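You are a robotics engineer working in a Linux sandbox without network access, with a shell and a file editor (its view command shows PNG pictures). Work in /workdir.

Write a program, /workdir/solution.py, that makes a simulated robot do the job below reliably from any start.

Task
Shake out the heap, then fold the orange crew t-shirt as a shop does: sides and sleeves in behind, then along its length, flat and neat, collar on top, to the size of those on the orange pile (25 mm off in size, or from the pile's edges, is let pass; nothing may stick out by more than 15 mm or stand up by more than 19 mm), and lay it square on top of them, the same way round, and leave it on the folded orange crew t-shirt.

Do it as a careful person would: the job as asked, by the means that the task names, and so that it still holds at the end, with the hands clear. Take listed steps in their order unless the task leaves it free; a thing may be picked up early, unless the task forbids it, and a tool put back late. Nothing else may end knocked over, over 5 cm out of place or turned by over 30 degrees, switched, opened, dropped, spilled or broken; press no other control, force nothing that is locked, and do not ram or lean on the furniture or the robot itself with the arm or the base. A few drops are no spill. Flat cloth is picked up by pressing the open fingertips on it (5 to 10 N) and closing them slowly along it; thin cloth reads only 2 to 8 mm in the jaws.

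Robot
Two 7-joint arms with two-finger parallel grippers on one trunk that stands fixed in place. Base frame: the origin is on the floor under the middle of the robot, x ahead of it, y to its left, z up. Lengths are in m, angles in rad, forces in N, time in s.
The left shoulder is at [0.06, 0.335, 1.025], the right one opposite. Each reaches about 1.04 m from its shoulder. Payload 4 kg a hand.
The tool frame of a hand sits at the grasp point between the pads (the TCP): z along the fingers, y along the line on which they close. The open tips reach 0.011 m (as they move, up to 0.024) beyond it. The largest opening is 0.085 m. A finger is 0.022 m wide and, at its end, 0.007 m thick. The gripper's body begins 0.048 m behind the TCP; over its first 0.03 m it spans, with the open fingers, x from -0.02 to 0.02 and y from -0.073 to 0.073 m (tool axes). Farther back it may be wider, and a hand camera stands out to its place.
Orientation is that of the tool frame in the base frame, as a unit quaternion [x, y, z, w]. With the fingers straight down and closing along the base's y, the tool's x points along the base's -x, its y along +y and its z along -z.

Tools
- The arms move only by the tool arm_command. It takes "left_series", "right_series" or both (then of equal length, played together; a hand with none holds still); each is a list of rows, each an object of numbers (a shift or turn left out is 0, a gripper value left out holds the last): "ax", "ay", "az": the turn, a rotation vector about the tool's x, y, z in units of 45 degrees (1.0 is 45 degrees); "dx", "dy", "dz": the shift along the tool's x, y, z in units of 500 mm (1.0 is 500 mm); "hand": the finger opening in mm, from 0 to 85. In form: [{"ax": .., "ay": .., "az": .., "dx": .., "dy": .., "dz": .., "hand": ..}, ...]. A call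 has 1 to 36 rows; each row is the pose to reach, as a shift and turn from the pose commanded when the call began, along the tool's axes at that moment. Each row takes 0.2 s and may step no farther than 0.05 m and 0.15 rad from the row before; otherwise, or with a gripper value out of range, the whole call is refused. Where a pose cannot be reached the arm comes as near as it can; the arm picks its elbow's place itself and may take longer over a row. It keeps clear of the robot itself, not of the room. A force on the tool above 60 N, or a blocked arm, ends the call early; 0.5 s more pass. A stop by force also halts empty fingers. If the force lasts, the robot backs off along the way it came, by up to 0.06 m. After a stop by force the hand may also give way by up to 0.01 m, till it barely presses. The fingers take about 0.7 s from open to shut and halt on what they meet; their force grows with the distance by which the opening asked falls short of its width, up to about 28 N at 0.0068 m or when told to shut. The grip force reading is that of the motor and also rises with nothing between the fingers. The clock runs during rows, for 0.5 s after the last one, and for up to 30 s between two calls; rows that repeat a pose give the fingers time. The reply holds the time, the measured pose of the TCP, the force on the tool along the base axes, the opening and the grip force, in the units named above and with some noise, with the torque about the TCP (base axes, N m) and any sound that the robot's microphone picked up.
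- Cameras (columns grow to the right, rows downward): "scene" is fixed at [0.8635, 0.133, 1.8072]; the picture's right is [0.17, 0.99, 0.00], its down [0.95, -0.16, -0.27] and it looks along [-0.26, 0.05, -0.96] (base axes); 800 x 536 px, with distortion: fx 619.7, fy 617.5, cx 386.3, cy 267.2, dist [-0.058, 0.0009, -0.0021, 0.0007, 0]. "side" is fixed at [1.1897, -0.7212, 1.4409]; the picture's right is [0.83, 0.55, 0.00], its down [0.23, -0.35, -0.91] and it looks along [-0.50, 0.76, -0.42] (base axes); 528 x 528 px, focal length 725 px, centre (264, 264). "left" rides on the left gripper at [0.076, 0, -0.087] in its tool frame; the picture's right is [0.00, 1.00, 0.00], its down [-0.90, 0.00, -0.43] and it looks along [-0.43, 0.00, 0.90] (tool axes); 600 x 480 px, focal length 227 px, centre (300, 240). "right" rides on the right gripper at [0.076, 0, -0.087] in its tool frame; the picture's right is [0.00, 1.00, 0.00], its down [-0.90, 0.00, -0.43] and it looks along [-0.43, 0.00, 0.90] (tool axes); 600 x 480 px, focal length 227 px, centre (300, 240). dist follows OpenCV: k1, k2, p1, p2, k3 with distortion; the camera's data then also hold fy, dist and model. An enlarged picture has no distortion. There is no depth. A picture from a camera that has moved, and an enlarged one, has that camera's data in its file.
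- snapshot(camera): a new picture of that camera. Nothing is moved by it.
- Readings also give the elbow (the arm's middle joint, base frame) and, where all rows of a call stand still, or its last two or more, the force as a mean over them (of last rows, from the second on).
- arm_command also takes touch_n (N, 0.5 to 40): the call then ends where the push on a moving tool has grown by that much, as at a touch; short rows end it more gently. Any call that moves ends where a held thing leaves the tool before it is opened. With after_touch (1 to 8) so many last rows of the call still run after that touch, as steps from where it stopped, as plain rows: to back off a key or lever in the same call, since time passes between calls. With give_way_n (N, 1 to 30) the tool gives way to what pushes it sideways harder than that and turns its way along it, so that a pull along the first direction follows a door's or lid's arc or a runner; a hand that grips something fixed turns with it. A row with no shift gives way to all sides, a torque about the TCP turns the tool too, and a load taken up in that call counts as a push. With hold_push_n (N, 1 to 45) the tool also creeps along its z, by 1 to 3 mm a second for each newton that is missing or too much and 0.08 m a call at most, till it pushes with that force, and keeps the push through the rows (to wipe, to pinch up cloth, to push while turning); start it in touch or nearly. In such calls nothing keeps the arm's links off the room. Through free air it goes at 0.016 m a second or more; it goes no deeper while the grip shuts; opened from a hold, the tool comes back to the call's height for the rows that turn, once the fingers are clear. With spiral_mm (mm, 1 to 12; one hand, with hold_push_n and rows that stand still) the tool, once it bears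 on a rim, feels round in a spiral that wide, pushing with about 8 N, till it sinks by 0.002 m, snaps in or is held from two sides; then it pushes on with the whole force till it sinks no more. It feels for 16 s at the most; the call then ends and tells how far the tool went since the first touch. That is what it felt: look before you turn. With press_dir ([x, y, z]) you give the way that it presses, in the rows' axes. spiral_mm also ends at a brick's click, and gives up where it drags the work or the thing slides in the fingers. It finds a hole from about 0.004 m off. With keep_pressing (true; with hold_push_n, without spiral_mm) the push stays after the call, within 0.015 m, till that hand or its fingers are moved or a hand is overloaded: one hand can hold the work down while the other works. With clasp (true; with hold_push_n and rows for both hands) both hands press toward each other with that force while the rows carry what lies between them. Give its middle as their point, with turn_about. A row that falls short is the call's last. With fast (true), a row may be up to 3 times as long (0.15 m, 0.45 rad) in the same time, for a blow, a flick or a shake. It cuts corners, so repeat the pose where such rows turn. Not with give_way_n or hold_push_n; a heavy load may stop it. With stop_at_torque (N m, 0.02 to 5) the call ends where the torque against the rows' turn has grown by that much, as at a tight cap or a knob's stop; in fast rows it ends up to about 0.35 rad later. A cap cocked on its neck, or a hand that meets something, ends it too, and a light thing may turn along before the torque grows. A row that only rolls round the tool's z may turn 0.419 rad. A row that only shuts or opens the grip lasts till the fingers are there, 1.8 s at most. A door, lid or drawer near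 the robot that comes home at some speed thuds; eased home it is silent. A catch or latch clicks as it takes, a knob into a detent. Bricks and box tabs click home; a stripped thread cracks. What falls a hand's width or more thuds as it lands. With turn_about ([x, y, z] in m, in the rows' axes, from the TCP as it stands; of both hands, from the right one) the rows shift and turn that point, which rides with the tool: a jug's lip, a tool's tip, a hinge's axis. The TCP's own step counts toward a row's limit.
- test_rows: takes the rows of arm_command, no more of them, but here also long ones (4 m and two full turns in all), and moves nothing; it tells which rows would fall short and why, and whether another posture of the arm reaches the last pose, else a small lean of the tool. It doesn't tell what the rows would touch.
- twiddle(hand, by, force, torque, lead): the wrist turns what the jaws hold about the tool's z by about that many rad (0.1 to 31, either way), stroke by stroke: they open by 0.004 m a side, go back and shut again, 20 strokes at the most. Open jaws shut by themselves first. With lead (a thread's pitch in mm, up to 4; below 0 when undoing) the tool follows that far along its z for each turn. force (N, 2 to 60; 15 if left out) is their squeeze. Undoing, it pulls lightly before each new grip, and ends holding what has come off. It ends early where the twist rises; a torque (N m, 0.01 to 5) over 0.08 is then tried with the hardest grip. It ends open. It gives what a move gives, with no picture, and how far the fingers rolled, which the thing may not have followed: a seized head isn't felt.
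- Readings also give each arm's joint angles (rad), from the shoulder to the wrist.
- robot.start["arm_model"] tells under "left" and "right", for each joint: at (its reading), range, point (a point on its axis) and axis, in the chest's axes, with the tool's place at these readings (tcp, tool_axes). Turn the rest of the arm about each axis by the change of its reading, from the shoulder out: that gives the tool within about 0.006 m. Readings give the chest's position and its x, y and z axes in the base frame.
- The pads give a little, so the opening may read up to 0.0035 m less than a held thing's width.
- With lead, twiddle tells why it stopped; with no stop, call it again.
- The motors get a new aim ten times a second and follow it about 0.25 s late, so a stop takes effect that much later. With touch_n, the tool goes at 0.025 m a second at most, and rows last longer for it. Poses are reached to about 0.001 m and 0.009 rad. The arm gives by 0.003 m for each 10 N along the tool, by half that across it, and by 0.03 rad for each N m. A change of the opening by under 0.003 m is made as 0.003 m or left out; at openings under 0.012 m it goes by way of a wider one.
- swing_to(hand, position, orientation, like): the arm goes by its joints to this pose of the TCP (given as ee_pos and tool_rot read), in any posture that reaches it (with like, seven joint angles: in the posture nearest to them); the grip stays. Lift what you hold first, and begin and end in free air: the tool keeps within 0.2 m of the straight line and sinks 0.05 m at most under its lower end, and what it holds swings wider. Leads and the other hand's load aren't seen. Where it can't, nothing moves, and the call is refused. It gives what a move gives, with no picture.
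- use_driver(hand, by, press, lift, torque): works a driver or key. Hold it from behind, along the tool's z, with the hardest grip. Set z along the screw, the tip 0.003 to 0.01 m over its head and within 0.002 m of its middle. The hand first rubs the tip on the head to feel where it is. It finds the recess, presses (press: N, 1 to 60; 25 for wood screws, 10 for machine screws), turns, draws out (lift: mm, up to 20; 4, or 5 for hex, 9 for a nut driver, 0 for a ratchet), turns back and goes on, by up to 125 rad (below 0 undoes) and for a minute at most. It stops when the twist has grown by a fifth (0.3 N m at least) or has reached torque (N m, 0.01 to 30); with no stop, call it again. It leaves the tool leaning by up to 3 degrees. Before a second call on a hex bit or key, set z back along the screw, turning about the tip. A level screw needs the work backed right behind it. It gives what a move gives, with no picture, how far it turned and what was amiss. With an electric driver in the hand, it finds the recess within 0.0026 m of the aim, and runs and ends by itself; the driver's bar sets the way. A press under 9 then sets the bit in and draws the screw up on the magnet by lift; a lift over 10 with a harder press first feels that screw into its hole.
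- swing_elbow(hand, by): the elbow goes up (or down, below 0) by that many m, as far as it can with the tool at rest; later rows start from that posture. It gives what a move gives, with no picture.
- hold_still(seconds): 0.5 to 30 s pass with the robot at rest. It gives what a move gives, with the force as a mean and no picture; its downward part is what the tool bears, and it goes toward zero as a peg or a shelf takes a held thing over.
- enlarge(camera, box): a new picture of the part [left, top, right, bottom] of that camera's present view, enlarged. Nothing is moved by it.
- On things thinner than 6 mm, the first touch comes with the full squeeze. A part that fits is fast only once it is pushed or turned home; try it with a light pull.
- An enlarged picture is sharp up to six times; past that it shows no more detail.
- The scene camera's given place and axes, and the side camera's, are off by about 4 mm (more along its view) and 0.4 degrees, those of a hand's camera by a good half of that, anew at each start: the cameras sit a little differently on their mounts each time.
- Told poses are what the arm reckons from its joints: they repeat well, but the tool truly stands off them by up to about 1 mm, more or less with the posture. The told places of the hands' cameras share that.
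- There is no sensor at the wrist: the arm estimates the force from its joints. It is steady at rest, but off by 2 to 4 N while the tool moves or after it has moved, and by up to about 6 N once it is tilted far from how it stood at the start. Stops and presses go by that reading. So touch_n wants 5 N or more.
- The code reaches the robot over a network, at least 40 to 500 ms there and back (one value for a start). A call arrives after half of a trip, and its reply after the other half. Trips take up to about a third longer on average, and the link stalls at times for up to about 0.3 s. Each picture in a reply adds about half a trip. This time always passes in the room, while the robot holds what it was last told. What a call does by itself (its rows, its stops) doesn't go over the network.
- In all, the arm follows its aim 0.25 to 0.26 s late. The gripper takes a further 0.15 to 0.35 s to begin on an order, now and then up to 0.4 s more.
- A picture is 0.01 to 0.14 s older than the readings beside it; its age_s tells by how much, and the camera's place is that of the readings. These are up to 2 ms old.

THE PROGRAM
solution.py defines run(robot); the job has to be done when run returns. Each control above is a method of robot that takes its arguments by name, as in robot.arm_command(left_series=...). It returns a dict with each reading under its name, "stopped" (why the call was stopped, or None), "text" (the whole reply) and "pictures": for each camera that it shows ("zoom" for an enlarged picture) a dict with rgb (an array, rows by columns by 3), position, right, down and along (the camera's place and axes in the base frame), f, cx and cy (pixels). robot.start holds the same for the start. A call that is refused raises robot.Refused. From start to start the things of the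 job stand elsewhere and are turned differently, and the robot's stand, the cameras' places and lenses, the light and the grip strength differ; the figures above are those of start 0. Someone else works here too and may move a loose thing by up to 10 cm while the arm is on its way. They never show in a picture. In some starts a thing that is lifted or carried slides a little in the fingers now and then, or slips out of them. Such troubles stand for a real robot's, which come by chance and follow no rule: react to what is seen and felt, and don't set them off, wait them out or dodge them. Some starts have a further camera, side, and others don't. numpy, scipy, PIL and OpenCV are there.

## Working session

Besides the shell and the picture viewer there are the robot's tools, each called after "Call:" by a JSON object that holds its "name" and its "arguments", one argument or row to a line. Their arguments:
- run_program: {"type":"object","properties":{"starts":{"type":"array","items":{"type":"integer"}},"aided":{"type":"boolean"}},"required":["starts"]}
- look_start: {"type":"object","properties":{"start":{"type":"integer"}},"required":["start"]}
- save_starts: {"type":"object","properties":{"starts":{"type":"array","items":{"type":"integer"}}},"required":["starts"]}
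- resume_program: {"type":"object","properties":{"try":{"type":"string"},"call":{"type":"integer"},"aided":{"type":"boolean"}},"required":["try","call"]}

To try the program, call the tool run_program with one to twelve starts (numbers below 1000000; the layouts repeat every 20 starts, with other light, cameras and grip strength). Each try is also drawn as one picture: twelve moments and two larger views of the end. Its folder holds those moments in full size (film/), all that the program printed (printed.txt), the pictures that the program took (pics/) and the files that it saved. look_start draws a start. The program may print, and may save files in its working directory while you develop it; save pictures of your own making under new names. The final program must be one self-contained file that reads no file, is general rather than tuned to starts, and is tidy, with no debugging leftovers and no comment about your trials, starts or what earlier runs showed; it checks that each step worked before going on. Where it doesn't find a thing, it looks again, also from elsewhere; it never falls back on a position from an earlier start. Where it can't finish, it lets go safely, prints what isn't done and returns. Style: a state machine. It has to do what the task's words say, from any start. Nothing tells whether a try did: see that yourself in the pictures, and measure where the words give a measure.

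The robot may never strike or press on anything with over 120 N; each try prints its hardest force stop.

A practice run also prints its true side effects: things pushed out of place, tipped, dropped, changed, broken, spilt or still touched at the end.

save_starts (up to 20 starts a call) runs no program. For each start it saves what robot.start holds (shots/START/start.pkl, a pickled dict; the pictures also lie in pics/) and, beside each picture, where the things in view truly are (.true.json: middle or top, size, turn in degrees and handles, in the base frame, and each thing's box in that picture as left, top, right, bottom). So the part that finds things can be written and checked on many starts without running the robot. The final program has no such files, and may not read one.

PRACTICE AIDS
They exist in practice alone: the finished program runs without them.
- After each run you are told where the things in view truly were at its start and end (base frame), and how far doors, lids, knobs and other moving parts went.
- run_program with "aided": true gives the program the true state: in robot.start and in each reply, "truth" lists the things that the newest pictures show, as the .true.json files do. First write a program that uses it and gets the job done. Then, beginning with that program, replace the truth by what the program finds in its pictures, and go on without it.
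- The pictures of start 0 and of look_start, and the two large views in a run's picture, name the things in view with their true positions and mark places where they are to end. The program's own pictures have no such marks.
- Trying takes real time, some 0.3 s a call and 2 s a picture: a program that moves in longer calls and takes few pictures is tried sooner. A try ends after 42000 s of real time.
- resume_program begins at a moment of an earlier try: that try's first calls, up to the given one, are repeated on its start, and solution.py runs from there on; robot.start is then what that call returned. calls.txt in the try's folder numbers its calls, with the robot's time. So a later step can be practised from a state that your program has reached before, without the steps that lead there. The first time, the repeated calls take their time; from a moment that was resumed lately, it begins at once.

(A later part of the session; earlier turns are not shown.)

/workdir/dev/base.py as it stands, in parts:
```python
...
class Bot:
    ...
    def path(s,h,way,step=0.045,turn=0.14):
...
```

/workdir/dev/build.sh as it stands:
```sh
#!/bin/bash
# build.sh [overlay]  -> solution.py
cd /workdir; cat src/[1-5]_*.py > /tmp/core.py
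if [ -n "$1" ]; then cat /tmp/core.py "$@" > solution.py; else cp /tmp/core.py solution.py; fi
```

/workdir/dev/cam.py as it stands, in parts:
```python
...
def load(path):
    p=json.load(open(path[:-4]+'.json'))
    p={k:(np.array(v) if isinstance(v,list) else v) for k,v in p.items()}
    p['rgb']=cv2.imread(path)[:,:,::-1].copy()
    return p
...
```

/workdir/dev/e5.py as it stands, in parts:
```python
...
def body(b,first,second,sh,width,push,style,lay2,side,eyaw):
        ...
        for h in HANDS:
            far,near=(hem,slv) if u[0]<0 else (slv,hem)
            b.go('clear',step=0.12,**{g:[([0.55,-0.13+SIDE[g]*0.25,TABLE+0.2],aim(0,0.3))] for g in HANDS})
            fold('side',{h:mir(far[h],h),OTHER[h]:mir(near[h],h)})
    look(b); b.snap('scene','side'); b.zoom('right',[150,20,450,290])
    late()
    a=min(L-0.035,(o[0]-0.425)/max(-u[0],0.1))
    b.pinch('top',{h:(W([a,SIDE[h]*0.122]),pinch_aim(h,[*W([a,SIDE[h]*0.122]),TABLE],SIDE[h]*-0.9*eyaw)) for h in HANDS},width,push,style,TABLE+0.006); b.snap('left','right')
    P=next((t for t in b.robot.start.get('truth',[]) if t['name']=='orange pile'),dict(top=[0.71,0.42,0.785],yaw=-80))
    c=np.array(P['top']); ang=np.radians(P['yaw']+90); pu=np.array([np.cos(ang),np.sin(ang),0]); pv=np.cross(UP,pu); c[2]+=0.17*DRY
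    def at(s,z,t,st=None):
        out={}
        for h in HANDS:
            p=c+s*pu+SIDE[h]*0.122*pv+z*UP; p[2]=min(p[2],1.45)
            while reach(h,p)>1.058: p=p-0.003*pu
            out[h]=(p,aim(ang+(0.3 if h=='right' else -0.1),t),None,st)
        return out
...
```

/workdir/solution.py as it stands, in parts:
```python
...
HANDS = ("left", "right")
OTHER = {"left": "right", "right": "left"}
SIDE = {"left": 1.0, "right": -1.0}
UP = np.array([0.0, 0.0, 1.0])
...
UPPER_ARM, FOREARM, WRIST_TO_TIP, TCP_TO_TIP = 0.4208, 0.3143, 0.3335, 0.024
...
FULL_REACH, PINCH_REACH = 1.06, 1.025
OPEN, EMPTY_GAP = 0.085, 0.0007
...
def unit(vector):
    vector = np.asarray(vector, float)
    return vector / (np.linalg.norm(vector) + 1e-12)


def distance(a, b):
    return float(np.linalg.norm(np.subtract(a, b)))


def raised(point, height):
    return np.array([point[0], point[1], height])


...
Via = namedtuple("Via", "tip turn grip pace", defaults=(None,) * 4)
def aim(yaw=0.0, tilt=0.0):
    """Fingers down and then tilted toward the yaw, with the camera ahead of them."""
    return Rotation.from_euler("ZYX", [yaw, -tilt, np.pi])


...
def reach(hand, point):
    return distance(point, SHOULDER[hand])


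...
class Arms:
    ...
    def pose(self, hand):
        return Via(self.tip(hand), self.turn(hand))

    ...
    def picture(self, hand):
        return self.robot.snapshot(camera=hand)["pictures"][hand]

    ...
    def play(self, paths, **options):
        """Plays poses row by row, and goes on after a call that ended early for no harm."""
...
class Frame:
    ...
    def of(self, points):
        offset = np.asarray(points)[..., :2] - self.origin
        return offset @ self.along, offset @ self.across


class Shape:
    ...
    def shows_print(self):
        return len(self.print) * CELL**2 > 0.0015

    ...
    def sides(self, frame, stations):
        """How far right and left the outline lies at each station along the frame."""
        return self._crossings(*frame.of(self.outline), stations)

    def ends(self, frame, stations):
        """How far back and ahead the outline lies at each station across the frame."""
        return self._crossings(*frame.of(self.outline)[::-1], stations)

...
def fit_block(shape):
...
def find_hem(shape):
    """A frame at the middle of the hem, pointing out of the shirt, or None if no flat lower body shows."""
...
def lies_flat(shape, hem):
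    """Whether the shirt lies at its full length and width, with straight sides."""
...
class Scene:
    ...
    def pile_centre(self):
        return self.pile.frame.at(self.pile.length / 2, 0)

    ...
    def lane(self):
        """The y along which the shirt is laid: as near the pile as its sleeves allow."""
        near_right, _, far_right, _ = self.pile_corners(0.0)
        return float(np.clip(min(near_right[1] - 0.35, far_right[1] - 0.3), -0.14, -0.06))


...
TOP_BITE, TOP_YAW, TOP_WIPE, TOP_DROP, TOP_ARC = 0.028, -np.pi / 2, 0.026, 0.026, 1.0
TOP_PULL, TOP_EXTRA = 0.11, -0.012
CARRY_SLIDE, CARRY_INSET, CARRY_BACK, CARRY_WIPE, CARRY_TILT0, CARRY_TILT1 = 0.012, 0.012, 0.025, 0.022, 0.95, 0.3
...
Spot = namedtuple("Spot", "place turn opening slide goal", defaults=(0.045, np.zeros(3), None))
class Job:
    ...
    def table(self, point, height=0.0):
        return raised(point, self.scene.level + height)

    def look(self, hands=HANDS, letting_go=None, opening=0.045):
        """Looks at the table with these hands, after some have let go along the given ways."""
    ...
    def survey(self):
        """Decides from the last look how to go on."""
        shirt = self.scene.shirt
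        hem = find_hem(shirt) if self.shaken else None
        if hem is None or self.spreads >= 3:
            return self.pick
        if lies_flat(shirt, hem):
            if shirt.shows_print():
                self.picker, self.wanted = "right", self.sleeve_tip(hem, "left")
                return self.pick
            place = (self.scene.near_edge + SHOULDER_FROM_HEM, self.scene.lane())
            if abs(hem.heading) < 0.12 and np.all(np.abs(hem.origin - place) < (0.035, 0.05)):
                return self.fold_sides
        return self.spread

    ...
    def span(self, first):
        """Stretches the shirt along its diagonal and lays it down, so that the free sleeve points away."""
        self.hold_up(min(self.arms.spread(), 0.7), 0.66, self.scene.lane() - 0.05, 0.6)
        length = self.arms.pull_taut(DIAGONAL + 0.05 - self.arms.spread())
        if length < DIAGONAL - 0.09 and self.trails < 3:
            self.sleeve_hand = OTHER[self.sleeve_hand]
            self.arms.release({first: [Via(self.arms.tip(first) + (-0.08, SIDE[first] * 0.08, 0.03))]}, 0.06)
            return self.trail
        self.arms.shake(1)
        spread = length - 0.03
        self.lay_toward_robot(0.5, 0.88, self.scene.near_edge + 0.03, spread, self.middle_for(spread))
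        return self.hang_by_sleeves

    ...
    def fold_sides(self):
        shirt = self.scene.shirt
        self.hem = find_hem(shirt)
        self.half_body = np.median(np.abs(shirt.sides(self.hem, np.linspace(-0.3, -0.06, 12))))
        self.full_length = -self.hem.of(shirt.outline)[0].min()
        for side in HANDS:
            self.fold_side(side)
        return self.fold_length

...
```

```bash
cd /workdir; cat > dev/ov_log.py <<'E'


# ======================= dev overlay: logging =======================
import time, traceback
class Wall(Exception): pass
class Proxy:
    WALL=12600
    def __init__(s,robot):
        s.r=robot; s.start=robot.start; s.Refused=robot.Refused; s.f=open('log.txt','a'); s.w0=time.time(); s.calls=0; s.last=robot.start; s.T={}; s.take(robot.start); s.armed=True
    def log(s,*a):
        print(*[np.round(x,3).tolist() if isinstance(x,(np.ndarray,float)) else x for x in a],file=s.f,flush=True)
    def take(s,r):
        for t in r.get('truth') or []: s.T[t['name']]=t
    def shirt(s): return s.T.get('orange crew t-shirt')
    def keys(s):
        t=s.shirt(); return np.array(t['own_corners']+[t['neck']]) if t else None
    def where(s):
        return '/'.join([f.name for f in traceback.extract_stack() if f.name not in ('<module>','run','where','call','say','play','move','<lambda>','<dictcomp>') and not f.name.startswith(('_','dev_')) and f.filename==s.file][-4:])
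    file=(lambda:0).__code__.co_filename
    def __getattr__(s,name):
        fn=getattr(s.r,name)
        def call(**kw):
            if s.armed and time.time()-s.w0>s.WALL: s.armed=False; raise Wall()
            s.calls+=1
            try: r=fn(**kw)
            except s.Refused as e: s.log('#%d'%s.calls,name,s.where(),'REFUSED',str(e)[:300]); raise
            s.take(r)
            if name in('snapshot','enlarge'): s.log('  ',name,kw['camera'],'call',s.calls,s.where())
            else: s.last=r; s.say(name,kw)
            return r
        return call
    def say(s,name,kw):
        l=s.last; n=len(kw.get('left_series') or kw.get('right_series') or [])
        tip=lambda h:np.array(l[h+'_ee_pos'])+TCP_TO_TIP*Rotation.from_quat(l[h+'_tool_rot']).apply(UP)
        s.log('#%d'%s.calls,s.where()+'[%d]'%n,'t',l['time'],'wall %d'%(time.time()-s.w0),*[x for h in HANDS for x in (h[0].upper(),tip(h),round(l[h+'_finger_gap']*1000,1),l[h+'_grasp_force'],l[h+'_ft_force'])])
        for line in l['text'].split('\n'):
            if 'joints allow' not in line and (': ' not in line[:48] or 'reach' in line or 'stop' in line or 'sound' in line): s.log('     !',line[:230])
        s.log('     J',np.round(l['left_joint angles'],1),np.round(l['right_joint angles'],1))
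        if s.shirt(): s.log('     K',s.keys(),s.shirt()['lies_open'],s.shirt()['top_z'])
    def dev_snap(s,*cams):
        for c in cams:
            if c in s.start['pictures']: s.snapshot(camera=c)
E
cat > dev/ov8.py <<'E'

# ======================= dev overlay: batch 8 =======================
H=-np.pi/2
VAR={ # side L: bite, sleeve bite, wipe, roll | side R | top: bite yaw wipe drop arc | carry
537.2:((.02,.025,.013,0),(.028,.035,.013,0),(.028,H,.026,.026,1),('A',.012,.012,.025,.022,0,.9)),
674.3:((.02,.025,0,0),(.028,.035,0,0),(.028,H,0,.026,1),('C',H,.05,.012,0)),
556.4:((.02,.025,.008,0),(.028,.035,.008,0),(.022,H,.018,.02,1),('A',.012,.012,.025,0,0,.9)),
701.7:((.025,.03,.018,0),(.025,.03,.013,.9),(.028,0,.026,.026,1),('A',0,.008,.02,0,.95,.3)),
531.3:((.025,.03,.013,.9),(.02,.025,.013,0),(.028,H,.02,.06,1),('C',H,.06,.018,1)),
596.2:((.028,.035,.008,0),(.02,.025,.008,0),(.022,H,.026,.026,.7),('A',0,.008,.03,.022,.4,.9)),
606.6:((.016,.02,.013,0),(.025,.03,.018,0),(.028,0,.018,.02,1),('A',.012,.016,.035,0,0,.6)),
701.71:((.028,.035,.013,0),(.016,.02,0,0),(.035,H,.026,.026,1),('C',0,.05,.014,0)),
684.0:((.025,.03,.008,.9),(.025,.03,.013,0),(.022,H,0,.08,1),('A',.012,.012,.02,.015,0,1.0)),
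629.2:((.025,.03,.013,0),(.025,.03,.008,.9),(.028,0,0,.026,1),('C',H,.06,.018,0)),
701.6:((.02,.025,.018,0),(.02,.025,.018,0),(.035,H,.018,.02,.7),('C',0,.06,.018,1)),
655.4:((.025,.03,0,.9),(.025,.03,.013,0),(.028,H,.026,.026,1),('C',H,.04,.008,0))}

class DevJob(Job):
    def note(s,tag):
        sc=s.scene; R=s.robot
        R.log('==',tag,'level',sc.level,'edge',float(sc.near_edge),'lane',sc.lane(),'pile',sc.pile_centre(),round(np.degrees(sc.pile.frame.heading),1),float(sc.pile.length),float(sc.pile.width),'top',float(sc.pile_level))
    def measure_pile(s):
        super().measure_pile(); s.note('measured'); s.robot.log('   true',{k:v for k,v in s.robot.T.get('orange pile',{}).items() if k in('top','size','yaw')})
    def grasp(s,plan):
        def logged(deeper):
            spots=plan(deeper); K=s.robot.keys()
            for h,sp in spots.items():
                s.robot.log('   spot',h,sp.place,'deeper',deeper,'open',float(sp.opening),'fingers',sp.turn.apply(UP),*([] if K is None else ['key dist',np.linalg.norm(K[:,:2]-sp.place,axis=1)]))
            return spots
        r=super().grasp(logged)
        if s.hem is not None: s.robot.dev_snap(*r)
        return r
    def corner_spot(s,hand,corner,inset,yaw=None):
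        K=s.robot.keys()
        if K is not None and s.state=='hang_by_sleeves':
            k=max(K[2:4],key=lambda k:distance(k,s.arms.tip(OTHER[hand])))
            if distance(k[:2],corner)>0.15 and k[2]<0.78: s.robot.log('   TRUTH USED for sleeve',k,'found',corner); corner=k[:2]+0.003*unit(s.scene.shirt.centre-k[:2])
        return super().corner_spot(hand,corner,inset,yaw)
    def survey(s):
        sh=s.scene.shirt; hem=find_hem(sh) if s.shaken else None
        s.robot.log('   survey area',float(sh.area),'print',sh.shows_print(),'hem',hem and (hem.origin.round(3).tolist(),round(hem.heading,3),lies_flat(sh,hem),round(-hem.of(sh.outline)[0].min(),3)))
        nxt=super().survey()
        if hem and s.spreads>=2 and not sh.shows_print() and nxt.__name__!='fold_sides': s.robot.log('   FORCED fold'); return s.fold_sides
        return nxt
    def pair(s,hand,point,level):
        for dy in (-0.05,0.05):
            turn=aim(0,0.43); tip=raised(point,level+0.42)+(0,dy,0)-turn.apply([0.076,0,-0.087-TCP_TO_TIP])
            s.arms.move({hand:[Via(tip,turn,OPEN)]},0.13); s.arms.move({hand:[Via(tip,turn)]}); s.robot.enlarge(camera=hand,box=[140,112,460,368])
    def fold_side(s,side):
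        super().fold_side(side); s.robot.enlarge(camera='right',box=[150,20,450,290]); s.robot.dev_snap('side')
        s.robot.log('   after side',side,'widths',np.diff(s.scene.shirt.sides(s.hem,np.linspace(-0.6,-0.03,8)),axis=0)[0])
    def fold_length(s):
        super().fold_length(); b=fit_block(s.scene.shirt); s.robot.log('   packet',b.frame.origin,round(np.degrees(b.frame.heading),1),float(b.length),float(b.width))
        s.robot.dev_snap('side'); s.pair('right',b.frame.at(b.length/2,0),s.scene.level); s.look()
        return s.carry if CARRY[0]=='A' else s.carry_c
    def carry_c(s):
        _,yaw,opening,inset,swing=CARRY
        scene=s.scene; s.measure_pile(); pile,top=scene.pile,scene.pile_level
        def plan(deeper):
            packet=fit_block(scene.shirt); spots={}
            for hand in HANDS:
                sign=SIDE[hand]; side=scene.shirt.sides(packet.frame,[0.03,0.045,0.06])[int(sign>0)].mean()
                across=side-sign*(0.035 if yaw else inset+deeper)
                edge=scene.shirt.ends(packet.frame,[side-sign*0.035])[0,0]
                along=edge+(inset+deeper if yaw else 0.016)
                spots[hand]=Spot(packet.frame.at(along,across),aim(packet.frame.heading+yaw,0),opening,goal=(packet,across))
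            return spots
        spots=s.grasp(plan); L=0.36
        def at(hand,along,h,tilt,pace=None,limit=FULL_REACH-0.008):
            across=spots[hand].goal[1]
            while reach('right',raised(pile.frame.at(along,spots['right'].goal[1]),top+h))>limit: along-=0.004
            return Via(raised(pile.frame.at(along,across),top+h),Rotation.from_rotvec(raised(-tilt*pile.frame.across,0))*aim(pile.frame.heading+yaw,0),None,pace)
        s.arms.move({h:[Via(s.table(sp.goal[0].frame.at(0.04,sp.goal[1]),0.14),pace=0.04),Via(s.table(sp.goal[0].frame.at(0.14,sp.goal[1]),top-scene.level+L+0.05),pace=0.04),at(h,0.12,L+0.05,0.6,0.05)] for h,sp in spots.items()})
        s.robot.dev_snap('side','scene')
        if swing: seq=[(pile.length-0.22,L+0.03,1.0,0.05,1.0),(pile.length-0.03,L+0.03,1.1,0.1,1.035),(pile.length-0.05,L-0.1,1.1,0.14,1.035),(0.14,0.14,0.8,0.08,1.03),(0.012,0.018,0,0.03,1.05)]
        else: seq=[(pile.length+0.07,L+0.04,1.2,0.045,1.052),(pile.length+0.06,L-0.02,1.2,0.03,1.052),(0.15,0.15,0.8,0.04,1.05),(0.012,0.018,0,0.03,1.05)]
        s.arms.move({h:[at(h,*q) for q in seq] for h in HANDS})
        s.arms.release({h:[Via(s.arms.tip(h)+(-0.01,0,0.09))] for h in HANDS},0.045)
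        return s.inspect
    def inspect(s):
        s.robot.dev_snap('side'); super().inspect(); sc=s.scene; s.robot.dev_snap('side','scene'); s.robot.log('   FINAL',s.robot.shirt(),s.robot.T.get('orange pile'))
        s.pair('left',sc.pile_centre(),sc.pile_level)
        for along,across in ((0.02,0.08),(0.02,-0.08)):
            p=raised(sc.pile.frame.at(along,across),sc.pile_level+0.02); turn=aim(sc.pile.frame.heading,0)
            s.arms.move({'left':[Via(p+0.07*UP,turn,0.06,0.1),Via(p,pace=0.02)]})
            s.arms.play({'left':[s.arms.pose('left')]*4},hold_push_n=8)
            s.arms.move({'left':[Via(p+0.08*UP)]})
        s.pair('left',sc.pile_centre(),sc.pile_level); s.robot.dev_snap('side')
    def run(s):
        state=s.begin
        while state:
            s.state=state.__name__; s.robot.log('== STATE',s.state)
            try: state=state()
            except (Trouble,s.robot.Refused) as e:
                s.robot.log('== TROUBLE',s.state,e,s.robot.where()); print(s.state,e); s.robot.dev_snap('scene','side'); s.troubles+=1
                state=s.recover if s.troubles<8 and s.scene and (s.hem is None or time.time()-s.robot.w0<6000) else None
class DevArms(Arms):
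    def release(s,ways,opening=0.045):
        s.robot.dev_snap('scene','side',*(ways if s.job.hem is not None else [])); super().release(ways,opening)
    def shake(s,times):
        super().shake(times); s.robot.dev_snap('scene','side')
    def move(s,ways,*a,**k):
        super().move(ways,*a,**k)
        if s.holding and s.job.state in('fold_length','carry'): s.robot.dev_snap('side')
def run(robot):
    global SIDE_BITE,SLEEVE_BITE,SIDE_WIPE,SIDE_ROLL,TOP_BITE,TOP_YAW,TOP_WIPE,TOP_DROP,TOP_ARC,CARRY,TOP_PULL,TOP_EXTRA
    global CARRY_SLIDE,CARRY_INSET,CARRY_BACK,CARRY_WIPE,CARRY_TILT0,CARRY_TILT1
    R=Proxy(robot); key=round(robot.start['pictures']['scene']['f'],1)
    if key==701.7 and R.T['orange pile']['top'][0]>0.69: key=701.71
    l,r,(TOP_BITE,TOP_YAW,TOP_WIPE,TOP_DROP,TOP_ARC),CARRY=VAR[key]; R.log('VAR',VAR[key])
    SIDE_BITE,SLEEVE_BITE,SIDE_WIPE,SIDE_ROLL=[dict(left=a,right=b) for a,b in zip(l,r)]
    if CARRY[0]=='A': CARRY_SLIDE,CARRY_INSET,CARRY_BACK,CARRY_WIPE,CARRY_TILT0,CARRY_TILT1=CARRY[1:]
    else: TOP_PULL,TOP_EXTRA=0.06,0.0
    job=DevJob(R); job.arms=DevArms(R); job.arms.job=job
    try: job.run()
    except Exception as e:
        R.armed=False; R.log(traceback.format_exc()); print('error',repr(e)); R.dev_snap('scene','side','left','right')
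E
cat > dev/mock.py <<'E'
"""kinematic mock with a synthetic scene whose shirt follows the stages"""
import pickle,sys,numpy as np,os,glob,json,cv2,time
sys.path.insert(0,'/workdir/dev'); from kin import *
ns={}; exec(compile(open('/workdir/solution.py').read(),'solution.py','exec'),ns)
class Refused(Exception): pass
rng=np.random.default_rng(0); RES=0.002; O=np.array([-0.3,-1.2])
def px(P): return np.round((np.asarray(P)-O)[:,::-1]/RES).astype(np.int32)
noise=cv2.GaussianBlur(rng.normal(size=(1100,1300)).astype(np.float32),(0,0),2)[...,None]*40
def lay(poly,col,im):
    m=np.zeros(im.shape[:2],np.uint8); cv2.fillPoly(m,[px(poly)],1); im[m>0]=(np.array(col)+noise*0.7)[m>0]
def body(c,l=1,r=1):
    half=lambda w:[(0,.23),(.41,.23),(.54,.29),(.61,.2),(.67,.08),(.655,0)] if w else [(0,.146),(.648,.146),(.67,.08),(.655,0)]
    return [(c[0]-u,c[1]+v) for u,v in half(l)]+[(c[0]-u,c[1]-v) for u,v in half(r)[::-1]]
class R:
    Refused=Refused
    def __init__(s,k):
        s.start=pickle.load(open(f'/workdir/shots/{k}/start.pkl','rb')); s.st=dict(s.start); s.t=0; s.near=9
        s.arm={h:Arm(s.start['arm_model'][h]) for h in ('left','right')}; t=[]
        for f in glob.glob(f'/workdir/shots/{k}/pics/*.true.json'):
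            j=json.load(open(f)); t+=[x for x in (j if isinstance(j,list) else j['things']) if x['name']=='orange pile']
        s.start['truth']=t[:1]; s.P=t[0]; s.flip=k%20 in(1,4,12); s.lays=0; s.stage='heap'; s.shut=set()
        a=np.linspace(0,6.28,30); sg=-1 if s.flip else 1
        s.poly=np.array([0.65,0])+(0.11+0.04*(np.cos(a-4.0)>0.95))[:,None]*np.c_[np.cos(a),np.sin(a)]*sg; s.placed=False
    def tip(s,h): return np.array(s.st[h+'_ee_pos'])+0.024*Rot.from_quat(s.st[h+'_tool_rot']).apply([0,0,1])
    def follow(s,kw):
        import traceback; w=[f.name for f in traceback.extract_stack()]; l,r=s.tip('left'),s.tip('right'); m=(l+r)/2
        if 'trail' in w and 'grasp' not in w: s.poly=[(0.62,0.03),(0.72,-0.2),(0.7,-0.45),(0.55,-0.45),(0.54,-0.2)]
        if 'lay_toward_robot' in w:
            s.poly=[l[:2],(0.85,m[1]-0.02),(0.8,m[1]-0.14),r[:2]] if 'span' in w else [l[:2],(0.56,m[1]+.23),(0.93,m[1]+.23),(0.93,m[1]-.23),(0.56,m[1]-.23),r[:2]]
        elif 'draw' in w: s.c=(m[0]+0.017,m[1]); s.poly=body(s.c); s.folds=0
        if 'fold_side' in w and 'release' in w: s.folds+=1; s.poly=body(s.c,0,s.folds==1)
        if 'fold_length' in w and 'grasp' not in w and 'look' not in w and 'pair' not in w:
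            s.poly=[(0.41,s.c[1]+.146),(0.72,s.c[1]+.146),(0.72,s.c[1]-.146),(0.41,s.c[1]-.146)]
        if 'fold_length' in w and 'release' in w:
            y=s.c[1]; s.poly=[(0.41,y+.146),(0.748,y+.146),(0.77,y+.08),(0.755,y),(0.77,y-.08),(0.748,y-.146),(0.41,y-.146)]
        if ('carry' in w or 'carry_c' in w) and 'release' in w: s.placed=True
    def render(s,h,zoom=1):
        r=Rot.from_quat(s.st[h+'_tool_rot']); p=dict(position=np.array(s.st[h+'_ee_pos'])+r.apply([0.076,0,-0.087]),right=r.apply([0,1,0]),down=r.apply([-0.903,0,-0.43]),along=r.apply([-0.43,0,0.903]),f=227.,cx=300.,cy=240.)
        u,v=np.meshgrid(np.arange(600),np.arange(480)); d=p['along']+((u-300)/227)[...,None]*p['right']+((v-240)/227)[...,None]*p['down']
        def plane(im,z):
            t=(z-p['position'][2])/np.minimum(d[...,2],-1e-3); q=((p['position']+d*t[...,None])[...,:2]-O)/RES
            return cv2.remap(im,q[...,1].astype(np.float32),q[...,0].astype(np.float32),cv2.INTER_LINEAR)
        im=np.full((1100,1300,3),100,np.float32); lay([(.4,-.46),(1.22,-.46),(1.22,.78),(.4,.78)],(100,140,190),im)
        if not s.placed: lay(s.poly,(225,140,60),im)
        out=plane(im,0.74); a=np.radians(s.P['yaw']+90); U=np.array([np.cos(a),np.sin(a)]); V=np.array([-U[1],U[0]]); c=np.array(s.P['top'][:2])
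        im=np.zeros((1100,1300,3),np.float32); lay([c+x*U+y*V for x,y in [(-.186,.143),(.164,.143),(.186,.08),(.17,0),(.186,-.08),(.164,-.143),(-.186,-.143)]],(225,140,60),im)
        lay([c+x*U+y*V for x,y in [(-.04,.04),(.04,.04),(.04,-.04),(-.04,-.04)]],(235,235,235),im)
        for z in (0.75,0.77,0.787+0.02*s.placed):
            o=plane(im,z); m=o[...,0]>150; out[m]=o[m]
        p['rgb']=np.clip(out,0,255).astype(np.uint8); return p
    def upd(s,h):
        a=s.arm[h]; p,Rm,_,P=a.fk(a.q); s.st[h+'_ee_pos']=p.tolist(); s.st[h+'_tool_rot']=Rot.from_matrix(Rm).as_quat().tolist(); s.st[h+'_joint angles']=a.q.tolist(); s.st[h+'_elbow']=P[3].tolist()
    def links(s,h):
        a=s.arm[h]; p,Rm,_,P=a.fk(a.q); t=np.linspace(0,1,7)[:,None]
        return np.vstack([P[3]+(P[5]-P[3])*t,P[5]+(p-P[5])*t,p+Rm@[0.076,0,-0.087]])
    def arm_command(s,fast=False,**kw):
        text='a: b'; hs=[h for h in ('left','right') if h+'_series' in kw]; n=len(kw[hs[0]+'_series']); assert 1<=n<=36 and all(len(kw[h+'_series'])==n for h in hs)
        z={h:(np.array(s.st[h+'_ee_pos']),Rot.from_quat(s.st[h+'_tool_rot'])) for h in hs}; prev=dict(z); stop=None; near=9
        for i in range(n):
            dur=0.2; short=False
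            for h in hs:
                x=kw[h+'_series'][i]; a=s.arm[h]; (p0,r0),(p,r)=z[h],prev[h]
                q=p0+r0.apply([x['dx']*.5,x['dy']*.5,x['dz']*.5]); u=r0*Rot.from_rotvec(np.array([x['ax'],x['ay'],x['az']])*np.pi/4); k=3 if fast else 1
                assert np.linalg.norm(q-p)<=0.05*k and (r.inv()*u).magnitude()<=0.15*k
                assert not(fast and 'hold_push_n' in kw)
                q0=a.q.copy()
                for f in (0.5,1): a.q,ep,er=a.ik(p+(q-p)*f,(r*Rot.from_rotvec((r.inv()*u).as_rotvec()*f)).as_matrix())
                dur=max(dur,np.abs(a.q-q0).max()/1.1); prev[h]=q,u; s.upd(h)
                if ep>0.005 or er>0.03: text+='\n%s out of reach row %d %.3f %.2f'%(h,i+1,ep,er); short=True
                if 'hand' in x:
                    assert 0<=x['hand']<=85; s.st[h+'_finger_gap']=max(x['hand']/1000,0.003)
            s.t+=dur; A,B=s.links('left'),s.links('right'); near=min(near,np.linalg.norm(A[:,None]-B,axis=2).min())
            if 'touch_n' in kw and len(hs)==2:
                import traceback; w=[f.name for f in traceback.extract_stack()]
                if np.linalg.norm(s.tip('left')-s.tip('right'))>(0.79 if 'span' in w else 0.69 if 'hang_by_sleeves' in w else 0.425): stop='stopped in row %d: changed by as much as was asked'%(i+1); text+='\n'+stop; break
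            if short: break
        if near<0.16: text+='\nARMS NEAR %.3f'%near
        s.t+=0.7+2*('hold_push_n' in kw); s.st['time']=round(s.t,1); s.st['text']=text; s.st['stopped']=stop; s.follow(kw)
        return dict(s.st)
    def swing_to(s,hand,position,orientation,like):
        a=s.arm[hand]; a.q,_,_=a.ik(np.array(position),Rot.from_quat(orientation).as_matrix(),np.array(like,float),80); s.upd(hand); s.t+=7.5; s.st['time']=round(s.t,1); s.st['text']='a: b'; s.st['stopped']=None; return dict(s.st)
    def snapshot(s,camera): s.t+=0.25; return {'pictures':{camera:s.render(camera) if camera in s.arm else None}}
    def enlarge(s,camera,box): return {'pictures':{'zoom':s.render(camera)}}
for k in map(int,sys.argv[1:]):
    os.makedirs(f'/tmp/m/{k}',exist_ok=True); os.chdir(f'/tmp/m/{k}')
    if os.path.exists('log.txt'): os.remove('log.txt')
    r=R(k); ns['run'](r); L=open('log.txt').read() if os.path.exists('log.txt') else ''; print(k,round(r.t),'s; shortfalls',L.count('out of reach'),'near',L.count('ARMS NEAR'),'swings',L.count('swing'))
E
dev/build.sh dev/ov_log.py dev/ov8.py; time python3 dev/mock.py 1000; grep -v '^     J\|snapshot' /tmp/m/1000/log.txt | sed 's/\[0.0, 0.0, 0.0\]//g' | cut -c1-200
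```

```text
Not done: the shirt could not be spread out and folded.
1000 266 s; shortfalls 0 near 0 swings 4
VAR ((0.02, 0.025, 0.013, 0), (0.028, 0.035, 0.013, 0), (0.028, -1.5707963267948966, 0.026, 0.026, 1), ('A', 0.012, 0.012, 0.025, 0.022, 0, 0.9))
== STATE begin
#1 begin/swing[0] t 7.5 wall 0 L [0.441, 0.317, 1.02] 85.3 0.1  R [0.49, -0.2, 1.29] 85.3 0.0 
#2 begin/swing[0] t 15.0 wall 0 L [0.49, 0.14, 1.29] 85.3 0.1  R [0.49, -0.2, 1.29] 85.3 0.0 
#4 begin[3] t 16.7 wall 0 L [0.49, 0.44, 1.29] 85.3 0.1  R [0.49, -0.2, 1.29] 85.3 0.0 
#6 begin/measure_pile/measure_pile/over_pile[2] t 18.0 wall 1 L [0.695, 0.429, 1.187] 85.0 0.1  R [0.49, -0.2, 1.29] 85.3 0.0 
== measured level 0.74 edge 0.398 lane -0.103 pile [0.719, 0.431] 14.0 0.372 0.286 top 0.787
   true {'top': [0.72, 0.431, 0.785], 'size': [0.3, 0.37], 'yaw': -76.0}
#8 begin/look[3] t 19.7 wall 1 L [0.49, 0.14, 1.29] 85.0 0.1  R [0.49, -0.2, 1.29] 85.0 0.0 
== STATE survey
   survey area 0.04 print False hem None
== STATE pick
   spot right [0.557, -0.098] deeper 0.0 open 0.045 fingers [0.0, -0.0, -1.0]
#11 pick/grasp/grasp[5] t 21.9 wall 2 L [0.49, 0.14, 1.29] 85.0 0.1  R [0.557, -0.098, 0.85] 45.0 0.0 
#13 pick/grasp/grasp[4] t 23.7 wall 2 L [0.49, 0.14, 1.29] 85.0 0.1  R [0.557, -0.098, 0.742] 45.0 0.0 
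#14 pick/grasp/grasp/press_and_shut[3] t 27.0 wall 2 L [0.49, 0.14, 1.29] 85.0 0.1  R [0.557, -0.098, 0.742] 3.0 0.0 
#15 pick/grasp/grasp[1] t 27.9 wall 2 L [0.49, 0.14, 1.29] 85.0 0.1  R [0.557, -0.099, 0.764] 3.0 0.0 
== STATE trail
#16 trail[10] t 30.7 wall 2 L [0.5, 0.411, 1.19] 85.0 0.1  R [0.66, 0.011, 1.62] 3.0 0.0 
#17 trail/shake/shake[9] t 33.2 wall 2 L [0.5, 0.411, 1.19] 85.0 0.1  R [0.66, 0.011, 1.62] 3.0 0.0 
#20 trail[14] t 37.5 wall 2 L [0.49, 0.26, 1.29] 85.0 0.1  R [0.6, -0.589, 1.16] 3.0 0.0 
#21 trail/look[1] t 38.4 wall 2 L [0.49, 0.14, 1.29] 85.0 0.1  R [0.6, -0.589, 1.16] 3.0 0.0 
   spot left [0.62, 0.011] deeper 0.0 open 0.045 fingers [-0.0, -0.0, -1.0]
#23 trail/grasp/grasp[5] t 40.4 wall 2 L [0.62, 0.011, 0.85] 45.0 0.1  R [0.6, -0.589, 1.16] 3.0 0.0 
#25 trail/grasp/grasp[4] t 42.1 wall 3 L [0.622, 0.011, 0.742] 45.0 0.1  R [0.6, -0.589, 1.16] 3.0 0.0 
#26 trail/grasp/grasp/press_and_shut[3] t 45.4 wall 3 L [0.622, 0.011, 0.742] 3.0 0.1  R [0.6, -0.589, 1.16] 3.0 0.0 
#27 trail/grasp/grasp[1] t 46.3 wall 3 L [0.622, 0.011, 0.764] 3.0 0.1  R [0.6, -0.589, 1.16] 3.0 0.0 
== STATE <lambda>
#28 span/hold_up[8] t 48.6 wall 3 L [0.62, 0.191, 1.4] 3.0 0.1  R [0.62, -0.509, 1.4] 3.0 0.0 
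#29 span/pull_taut[15] t 51.3 wall 3 L [0.62, 0.241, 1.4] 3.0 0.1  R [0.62, -0.559, 1.4] 3.0 0.0 
     ! stopped in row 10: changed by as much as was asked
#30 span/pull_taut[1] t 52.2 wall 3 L [0.62, 0.233, 1.4] 3.0 0.1  R [0.62, -0.551, 1.4] 3.0 0.0 
#31 span/shake/shake[5] t 53.9 wall 3 L [0.62, 0.233, 1.4] 3.0 0.1  R [0.62, -0.551, 1.4] 3.0 0.0 
#34 span/lay_toward_robot/draw[17] t 58.8 wall 3 L [0.428, 0.201, 0.765] 3.0 0.1  R [0.428, -0.569, 0.765] 3.0 0.0 
== STATE hang_by_sleeves
#37 hang_by_sleeves/look/release/release[8] t 62.2 wall 3 L [0.49, 0.14, 1.29] 85.0 0.1  R [0.428, -0.569, 0.765] 3.0 0.0 
#41 hang_by_sleeves/look/release/release[9] t 66.0 wall 3 L [0.49, 0.14, 1.29] 85.0 0.1  R [0.49, -0.2, 1.29] 85.0 0.0 
== STATE pick
   spot right [0.83, -0.207] deeper 0.0 open 0.045 fingers [0.196, 0.033, -0.98]
#44 pick/grasp/grasp[5] t 68.4 wall 4 L [0.49, 0.14, 1.29] 85.0 0.1  R [0.817, -0.21, 0.851] 45.0 0.0 
#46 pick/grasp/grasp[4] t 70.2 wall 4 L [0.49, 0.14, 1.29] 85.0 0.1  R [0.834, -0.207, 0.744] 45.0 0.0 
#47 pick/grasp/grasp/press_and_shut[3] t 73.5 wall 4 L [0.49, 0.14, 1.29] 85.0 0.1  R [0.834, -0.207, 0.744] 3.0 0.0 
#48 pick/grasp/grasp[1] t 74.4 wall 4 L [0.49, 0.14, 1.29] 85.0 0.1  R [0.834, -0.207, 0.766] 3.0 0.0 
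== STATE trail
#49 trail[9] t 76.9 wall 4 L [0.5, 0.411, 1.19] 85.0 0.1  R [0.66, 0.011, 1.62] 3.0 0.0 
#50 trail/shake/shake[9] t 79.4 wall 4 L [0.5, 0.411, 1.19] 85.0 0.1  R [0.66, 0.011, 1.62] 3.0 0.0 
#53 trail[14] t 83.7 wall 4 L [0.49, 0.26, 1.29] 85.0 0.1  R [0.6, -0.589, 1.16] 3.0 0.0 
#54 trail/look[1] t 84.6 wall 4 L [0.49, 0.14, 1.29] 85.0 0.1  R [0.6, -0.589, 1.16] 3.0 0.0 
   spot left [0.62, 0.011] deeper 0.0 open 0.045 fingers [-0.0, -0.0, -1.0]
#56 trail/grasp/grasp[5] t 86.6 wall 5 L [0.62, 0.011, 0.85] 45.0 0.1  R [0.6, -0.589, 1.16] 3.0 0.0 
#58 trail/grasp/grasp[4] t 88.4 wall 5 L [0.622, 0.011, 0.742] 45.0 0.1  R [0.6, -0.589, 1.16] 3.0 0.0 
#59 trail/grasp/grasp/press_and_shut[3] t 91.7 wall 5 L [0.622, 0.011, 0.742] 3.0 0.1  R [0.6, -0.589, 1.16] 3.0 0.0 
#60 trail/grasp/grasp[1] t 92.6 wall 5 L [0.622, 0.011, 0.764] 3.0 0.1  R [0.6, -0.589, 1.16] 3.0 0.0 
== STATE <lambda>
#61 span/hold_up[8] t 94.9 wall 5 L [0.62, 0.191, 1.4] 3.0 0.1  R [0.62, -0.509, 1.4] 3.0 0.0 
#62 span/pull_taut[15] t 97.6 wall 5 L [0.62, 0.241, 1.4] 3.0 0.1  R [0.62, -0.559, 1.4] 3.0 0.0 
     ! stopped in row 10: changed by as much as was asked
#63 span/pull_taut[1] t 98.5 wall 5 L [0.62, 0.233, 1.4] 3.0 0.1  R [0.62, -0.551, 1.4] 3.0 0.0 
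#64 span/shake/shake[5] t 100.2 wall 5 L [0.62, 0.233, 1.4] 3.0 0.1  R [0.62, -0.551, 1.4] 3.0 0.0 
#67 span/lay_toward_robot/draw[17] t 105.0 wall 5 L [0.428, 0.201, 0.765] 3.0 0.1  R [0.428, -0.569, 0.765] 3.0 0.0 
== STATE hang_by_sleeves
#70 hang_by_sleeves/look/release/release[8] t 108.5 wall 5 L [0.49, 0.14, 1.29] 85.0 0.1  R [0.428, -0.569, 0.765] 3.0 0.0 
#74 hang_by_sleeves/look/release/release[9] t 112.1 wall 6 L [0.49, 0.14, 1.29] 85.0 0.1  R [0.49, -0.2, 1.29] 85.0 0.0 
== STATE pick
   spot right [0.83, -0.207] deeper 0.0 open 0.045 fingers [0.196, 0.033, -0.98]
#77 pick/grasp/grasp[5] t 114.5 wall 6 L [0.49, 0.14, 1.29] 85.0 0.1  R [0.817, -0.21, 0.851] 45.0 0.0 
#79 pick/grasp/grasp[4] t 116.3 wall 7 L [0.49, 0.14, 1.29] 85.0 0.1  R [0.834, -0.207, 0.744] 45.0 0.0 
#80 pick/grasp/grasp/press_and_shut[3] t 119.6 wall 7 L [0.49, 0.14, 1.29] 85.0 0.1  R [0.834, -0.207, 0.744] 3.0 0.0 
#81 pick/grasp/grasp[1] t 120.5 wall 7 L [0.49, 0.14, 1.29] 85.0 0.1  R [0.834, -0.207, 0.766] 3.0 0.0 
== STATE trail
#82 trail[9] t 123.0 wall 7 L [0.5, 0.411, 1.19] 85.0 0.1  R [0.66, 0.011, 1.62] 3.0 0.0 
#83 trail/shake/shake[9] t 125.5 wall 7 L [0.5, 0.411, 1.19] 85.0 0.1  R [0.66, 0.011, 1.62] 3.0 0.0 
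#86 trail[14] t 129.9 wall 7 L [0.49, 0.26, 1.29] 85.0 0.1  R [0.6, -0.589, 1.16] 3.0 0.0 
#87 trail/look[1] t 130.9 wall 7 L [0.49, 0.14, 1.29] 85.0 0.1  R [0.6, -0.589, 1.16] 3.0 0.0 
   spot left [0.62, 0.011] deeper 0.0 open 0.045 fingers [-0.0, -0.0, -1.0]
#89 trail/grasp/grasp[5] t 132.8 wall 7 L [0.62, 0.011, 0.85] 45.0 0.1  R [0.6, -0.589, 1.16] 3.0 0.0 
#91 trail/grasp/grasp[4] t 134.6 wall 8 L [0.622, 0.011, 0.742] 45.0 0.1  R [0.6, -0.589, 1.16] 3.0 0.0 
#92 trail/grasp/grasp/press_and_shut[3] t 137.9 wall 8 L [0.622, 0.011, 0.742] 3.0 0.1  R [0.6, -0.589, 1.16] 3.0 0.0 
#93 trail/grasp/grasp[1] t 138.8 wall 8 L [0.622, 0.011, 0.764] 3.0 0.1  R [0.6, -0.589, 1.16] 3.0 0.0 
== STATE <lambda>
#94 span/hold_up[8] t 141.1 wall 8 L [0.62, 0.191, 1.4] 3.0 0.1  R [0.62, -0.509, 1.4] 3.0 0.0 
#95 span/pull_taut[15] t 143.8 wall 8 L [0.62, 0.241, 1.4] 3.0 0.1  R [0.62, -0.559, 1.4] 3.0 0.0 
     ! stopped in row 10: changed by as much as was asked
#96 span/pull_taut[1] t 144.7 wall 8 L [0.62, 0.233, 1.4] 3.0 0.1  R [0.62, -0.551, 1.4] 3.0 0.0 
#97 span/shake/shake[5] t 146.4 wall 8 L [0.62, 0.233, 1.4] 3.0 0.1  R [0.62, -0.551, 1.4] 3.0 0.0 
#100 span/lay_toward_robot/draw[17] t 151.2 wall 8 L [0.428, 0.201, 0.765] 3.0 0.1  R [0.428, -0.569, 0.765] 3.0 0.0 
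== STATE hang_by_sleeves
#103 hang_by_sleeves/look/release/release[8] t 154.7 wall 8 L [0.49, 0.14, 1.29] 85.0 0.1  R [0.428, -0.569, 0.765] 3.0 0.0 
#107 hang_by_sleeves/look/release/release[9] t 158.3 wall 8 L [0.49, 0.14, 1.29] 85.0 0.1  R [0.49, -0.2, 1.29] 85.0 0.0 
#108 hang_by_sleeves/look/swing[0] t 165.8 wall 8 L [0.49, 0.14, 1.29] 85.0 0.1  R [0.49, -0.2, 1.29] 85.0 0.0 
== STATE pick
   spot right [0.83, -0.207] deeper 0.0 open 0.045 fingers [0.196, 0.033, -0.98]
#111 pick/grasp/grasp[5] t 168.2 wall 9 L [0.49, 0.14, 1.29] 85.0 0.1  R [0.817, -0.21, 0.851] 45.0 0.0 
#113 pick/grasp/grasp[4] t 169.9 wall 9 L [0.49, 0.14, 1.29] 85.0 0.1  R [0.834, -0.207, 0.744] 45.0 0.0 
#114 pick/grasp/grasp/press_and_shut[3] t 173.2 wall 9 L [0.49, 0.14, 1.29] 85.0 0.1  R [0.834, -0.207, 0.744] 3.0 0.0 
#115 pick/grasp/grasp[1] t 174.1 wall 9 L [0.49, 0.14, 1.29] 85.0 0.1  R [0.834, -0.207, 0.766] 3.0 0.0 
== STATE trail
#116 trail[9] t 176.7 wall 9 L [0.5, 0.411, 1.19] 85.0 0.1  R [0.66, 0.011, 1.62] 3.0 0.0 
#117 trail/shake/shake[9] t 179.2 wall 9 L [0.5, 0.411, 1.19] 85.0 0.1  R [0.66, 0.011, 1.62] 3.0 0.0 
#120 trail[14] t 183.4 wall 9 L [0.49, 0.26, 1.29] 85.0 0.1  R [0.6, -0.589, 1.16] 3.0 0.0 
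#121 trail/look[1] t 184.3 wall 9 L [0.49, 0.14, 1.29] 85.0 0.1  R [0.6, -0.589, 1.16] 3.0 0.0 
   spot left [0.62, 0.011] deeper 0.0 open 0.045 fingers [-0.0, -0.0, -1.0]
#123 trail/grasp/grasp[5] t 186.3 wall 9 L [0.62, 0.011, 0.85] 45.0 0.1  R [0.6, -0.589, 1.16] 3.0 0.0 
#125 trail/grasp/grasp[4] t 188.0 wall 10 L [0.622, 0.011, 0.742] 45.0 0.1  R [0.6, -0.589, 1.16] 3.0 0.0 
#126 trail/grasp/grasp/press_and_shut[3] t 191.3 wall 10 L [0.622, 0.011, 0.742] 3.0 0.1  R [0.6, -0.589, 1.16] 3.0 0.0 
#127 trail/grasp/grasp[1] t 192.2 wall 10 L [0.622, 0.011, 0.764] 3.0 0.1  R [0.6, -0.589, 1.16] 3.0 0.0 
== STATE <lambda>
#128 span/hold_up[8] t 194.5 wall 10 L [0.62, 0.191, 1.4] 3.0 0.1  R [0.62, -0.509, 1.4] 3.0 0.0 
#129 span/pull_taut[15] t 197.2 wall 10 L [0.62, 0.241, 1.4] 3.0 0.1  R [0.62, -0.559, 1.4] 3.0 0.0 
     ! stopped in row 10: changed by as much as was asked
#130 span/pull_taut[1] t 198.1 wall 10 L [0.62, 0.233, 1.4] 3.0 0.1  R [0.62, -0.551, 1.4] 3.0 0.0 
#131 span/shake/shake[5] t 199.8 wall 10 L [0.62, 0.233, 1.4] 3.0 0.1  R [0.62, -0.551, 1.4] 3.0 0.0 
#134 span/lay_toward_robot/draw[17] t 204.7 wall 10 L [0.428, 0.201, 0.765] 3.0 0.1  R [0.428, -0.569, 0.765] 3.0 0.0 
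== STATE hang_by_sleeves
#137 hang_by_sleeves/look/release/release[8] t 208.1 wall 10 L [0.49, 0.14, 1.29] 85.0 0.1  R [0.428, -0.569, 0.765] 3.0 0.0 
#141 hang_by_sleeves/look/release/release[9] t 211.9 wall 10 L [0.49, 0.14, 1.29] 85.0 0.1  R [0.49, -0.2, 1.29] 85.0 0.0 
== STATE pick
   spot right [0.83, -0.207] deeper 0.0 open 0.045 fingers [0.196, 0.033, -0.98]
#144 pick/grasp/grasp[5] t 214.4 wall 11 L [0.49, 0.14, 1.29] 85.0 0.1  R [0.817, -0.21, 0.851] 45.0 0.0 
#146 pick/grasp/grasp[4] t 216.1 wall 11 L [0.49, 0.14, 1.29] 85.0 0.1  R [0.834, -0.207, 0.744] 45.0 0.0 
#147 pick/grasp/grasp/press_and_shut[3] t 219.4 wall 11 L [0.49, 0.14, 1.29] 85.0 0.1  R [0.834, -0.207, 0.744] 3.0 0.0 
#148 pick/grasp/grasp[1] t 220.3 wall 11 L [0.49, 0.14, 1.29] 85.0 0.1  R [0.834, -0.207, 0.766] 3.0 0.0 
== STATE trail
#149 trail[9] t 222.9 wall 11 L [0.5, 0.411, 1.19] 85.0 0.1  R [0.66, 0.011, 1.62] 3.0 0.0 
#150 trail/shake/shake[9] t 225.4 wall 11 L [0.5, 0.411, 1.19] 85.0 0.1  R [0.66, 0.011, 1.62] 3.0 0.0 
#153 trail[14] t 229.6 wall 11 L [0.49, 0.26, 1.29] 85.0 0.1  R [0.6, -0.589, 1.16] 3.0 0.0 
#154 trail/look[1] t 230.5 wall 11 L [0.49, 0.14, 1.29] 85.0 0.1  R [0.6, -0.589, 1.16] 3.0 0.0 
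   spot left [0.62, 0.011] deeper 0.0 open 0.045 fingers [-0.0, -0.0, -1.0]
#156 trail/grasp/grasp[5] t 232.5 wall 12 L [0.62, 0.011, 0.85] 45.0 0.1  R [0.6, -0.589, 1.16] 3.0 0.0 
#158 trail/grasp/grasp[4] t 234.3 wall 12 L [0.622, 0.011, 0.742] 45.0 0.1  R [0.6, -0.589, 1.16] 3.0 0.0 
#159 trail/grasp/grasp/press_and_shut[3] t 237.6 wall 12 L [0.622, 0.011, 0.742] 3.0 0.1  R [0.6, -0.589, 1.16] 3.0 0.0 
#160 trail/grasp/grasp[1] t 238.5 wall 12 L [0.622, 0.011, 0.764] 3.0 0.1  R [0.6, -0.589, 1.16] 3.0 0.0 
== STATE <lambda>
#161 span/hold_up[8] t 240.8 wall 12 L [0.62, 0.191, 1.4] 3.0 0.1  R [0.62, -0.509, 1.4] 3.0 0.0 
#162 span/pull_taut[15] t 243.5 wall 12 L [0.62, 0.241, 1.4] 3.0 0.1  R [0.62, -0.559, 1.4] 3.0 0.0 
     ! stopped in row 10: changed by as much as was asked
#163 span/pull_taut[1] t 244.4 wall 12 L [0.62, 0.233, 1.4] 3.0 0.1  R [0.62, -0.551, 1.4] 3.0 0.0 
#164 span/shake/shake[5] t 246.1 wall 12 L [0.62, 0.233, 1.4] 3.0 0.1  R [0.62, -0.551, 1.4] 3.0 0.0 
#167 span/lay_toward_robot/draw[17] t 250.9 wall 12 L [0.428, 0.201, 0.765] 3.0 0.1  R [0.428, -0.569, 0.765] 3.0 0.0 
== STATE hang_by_sleeves
#170 hang_by_sleeves/look/release/release[8] t 254.4 wall 12 L [0.49, 0.14, 1.29] 85.0 0.1  R [0.428, -0.569, 0.765] 3.0 0.0 
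#171 hang_by_sleeves/look/swing[0] t 261.9 wall 12 L [0.49, 0.14, 1.29] 85.0 0.1  R [0.428, -0.569, 0.765] 3.0 0.0 
#175 hang_by_sleeves/look/release/release[9] t 265.6 wall 12 L [0.49, 0.14, 1.29] 85.0 0.1  R [0.49, -0.2, 1.29] 85.0 0.0 
== STATE pick
real	0m14.181s
user	0m13.223s
sys	0m1.387s
```

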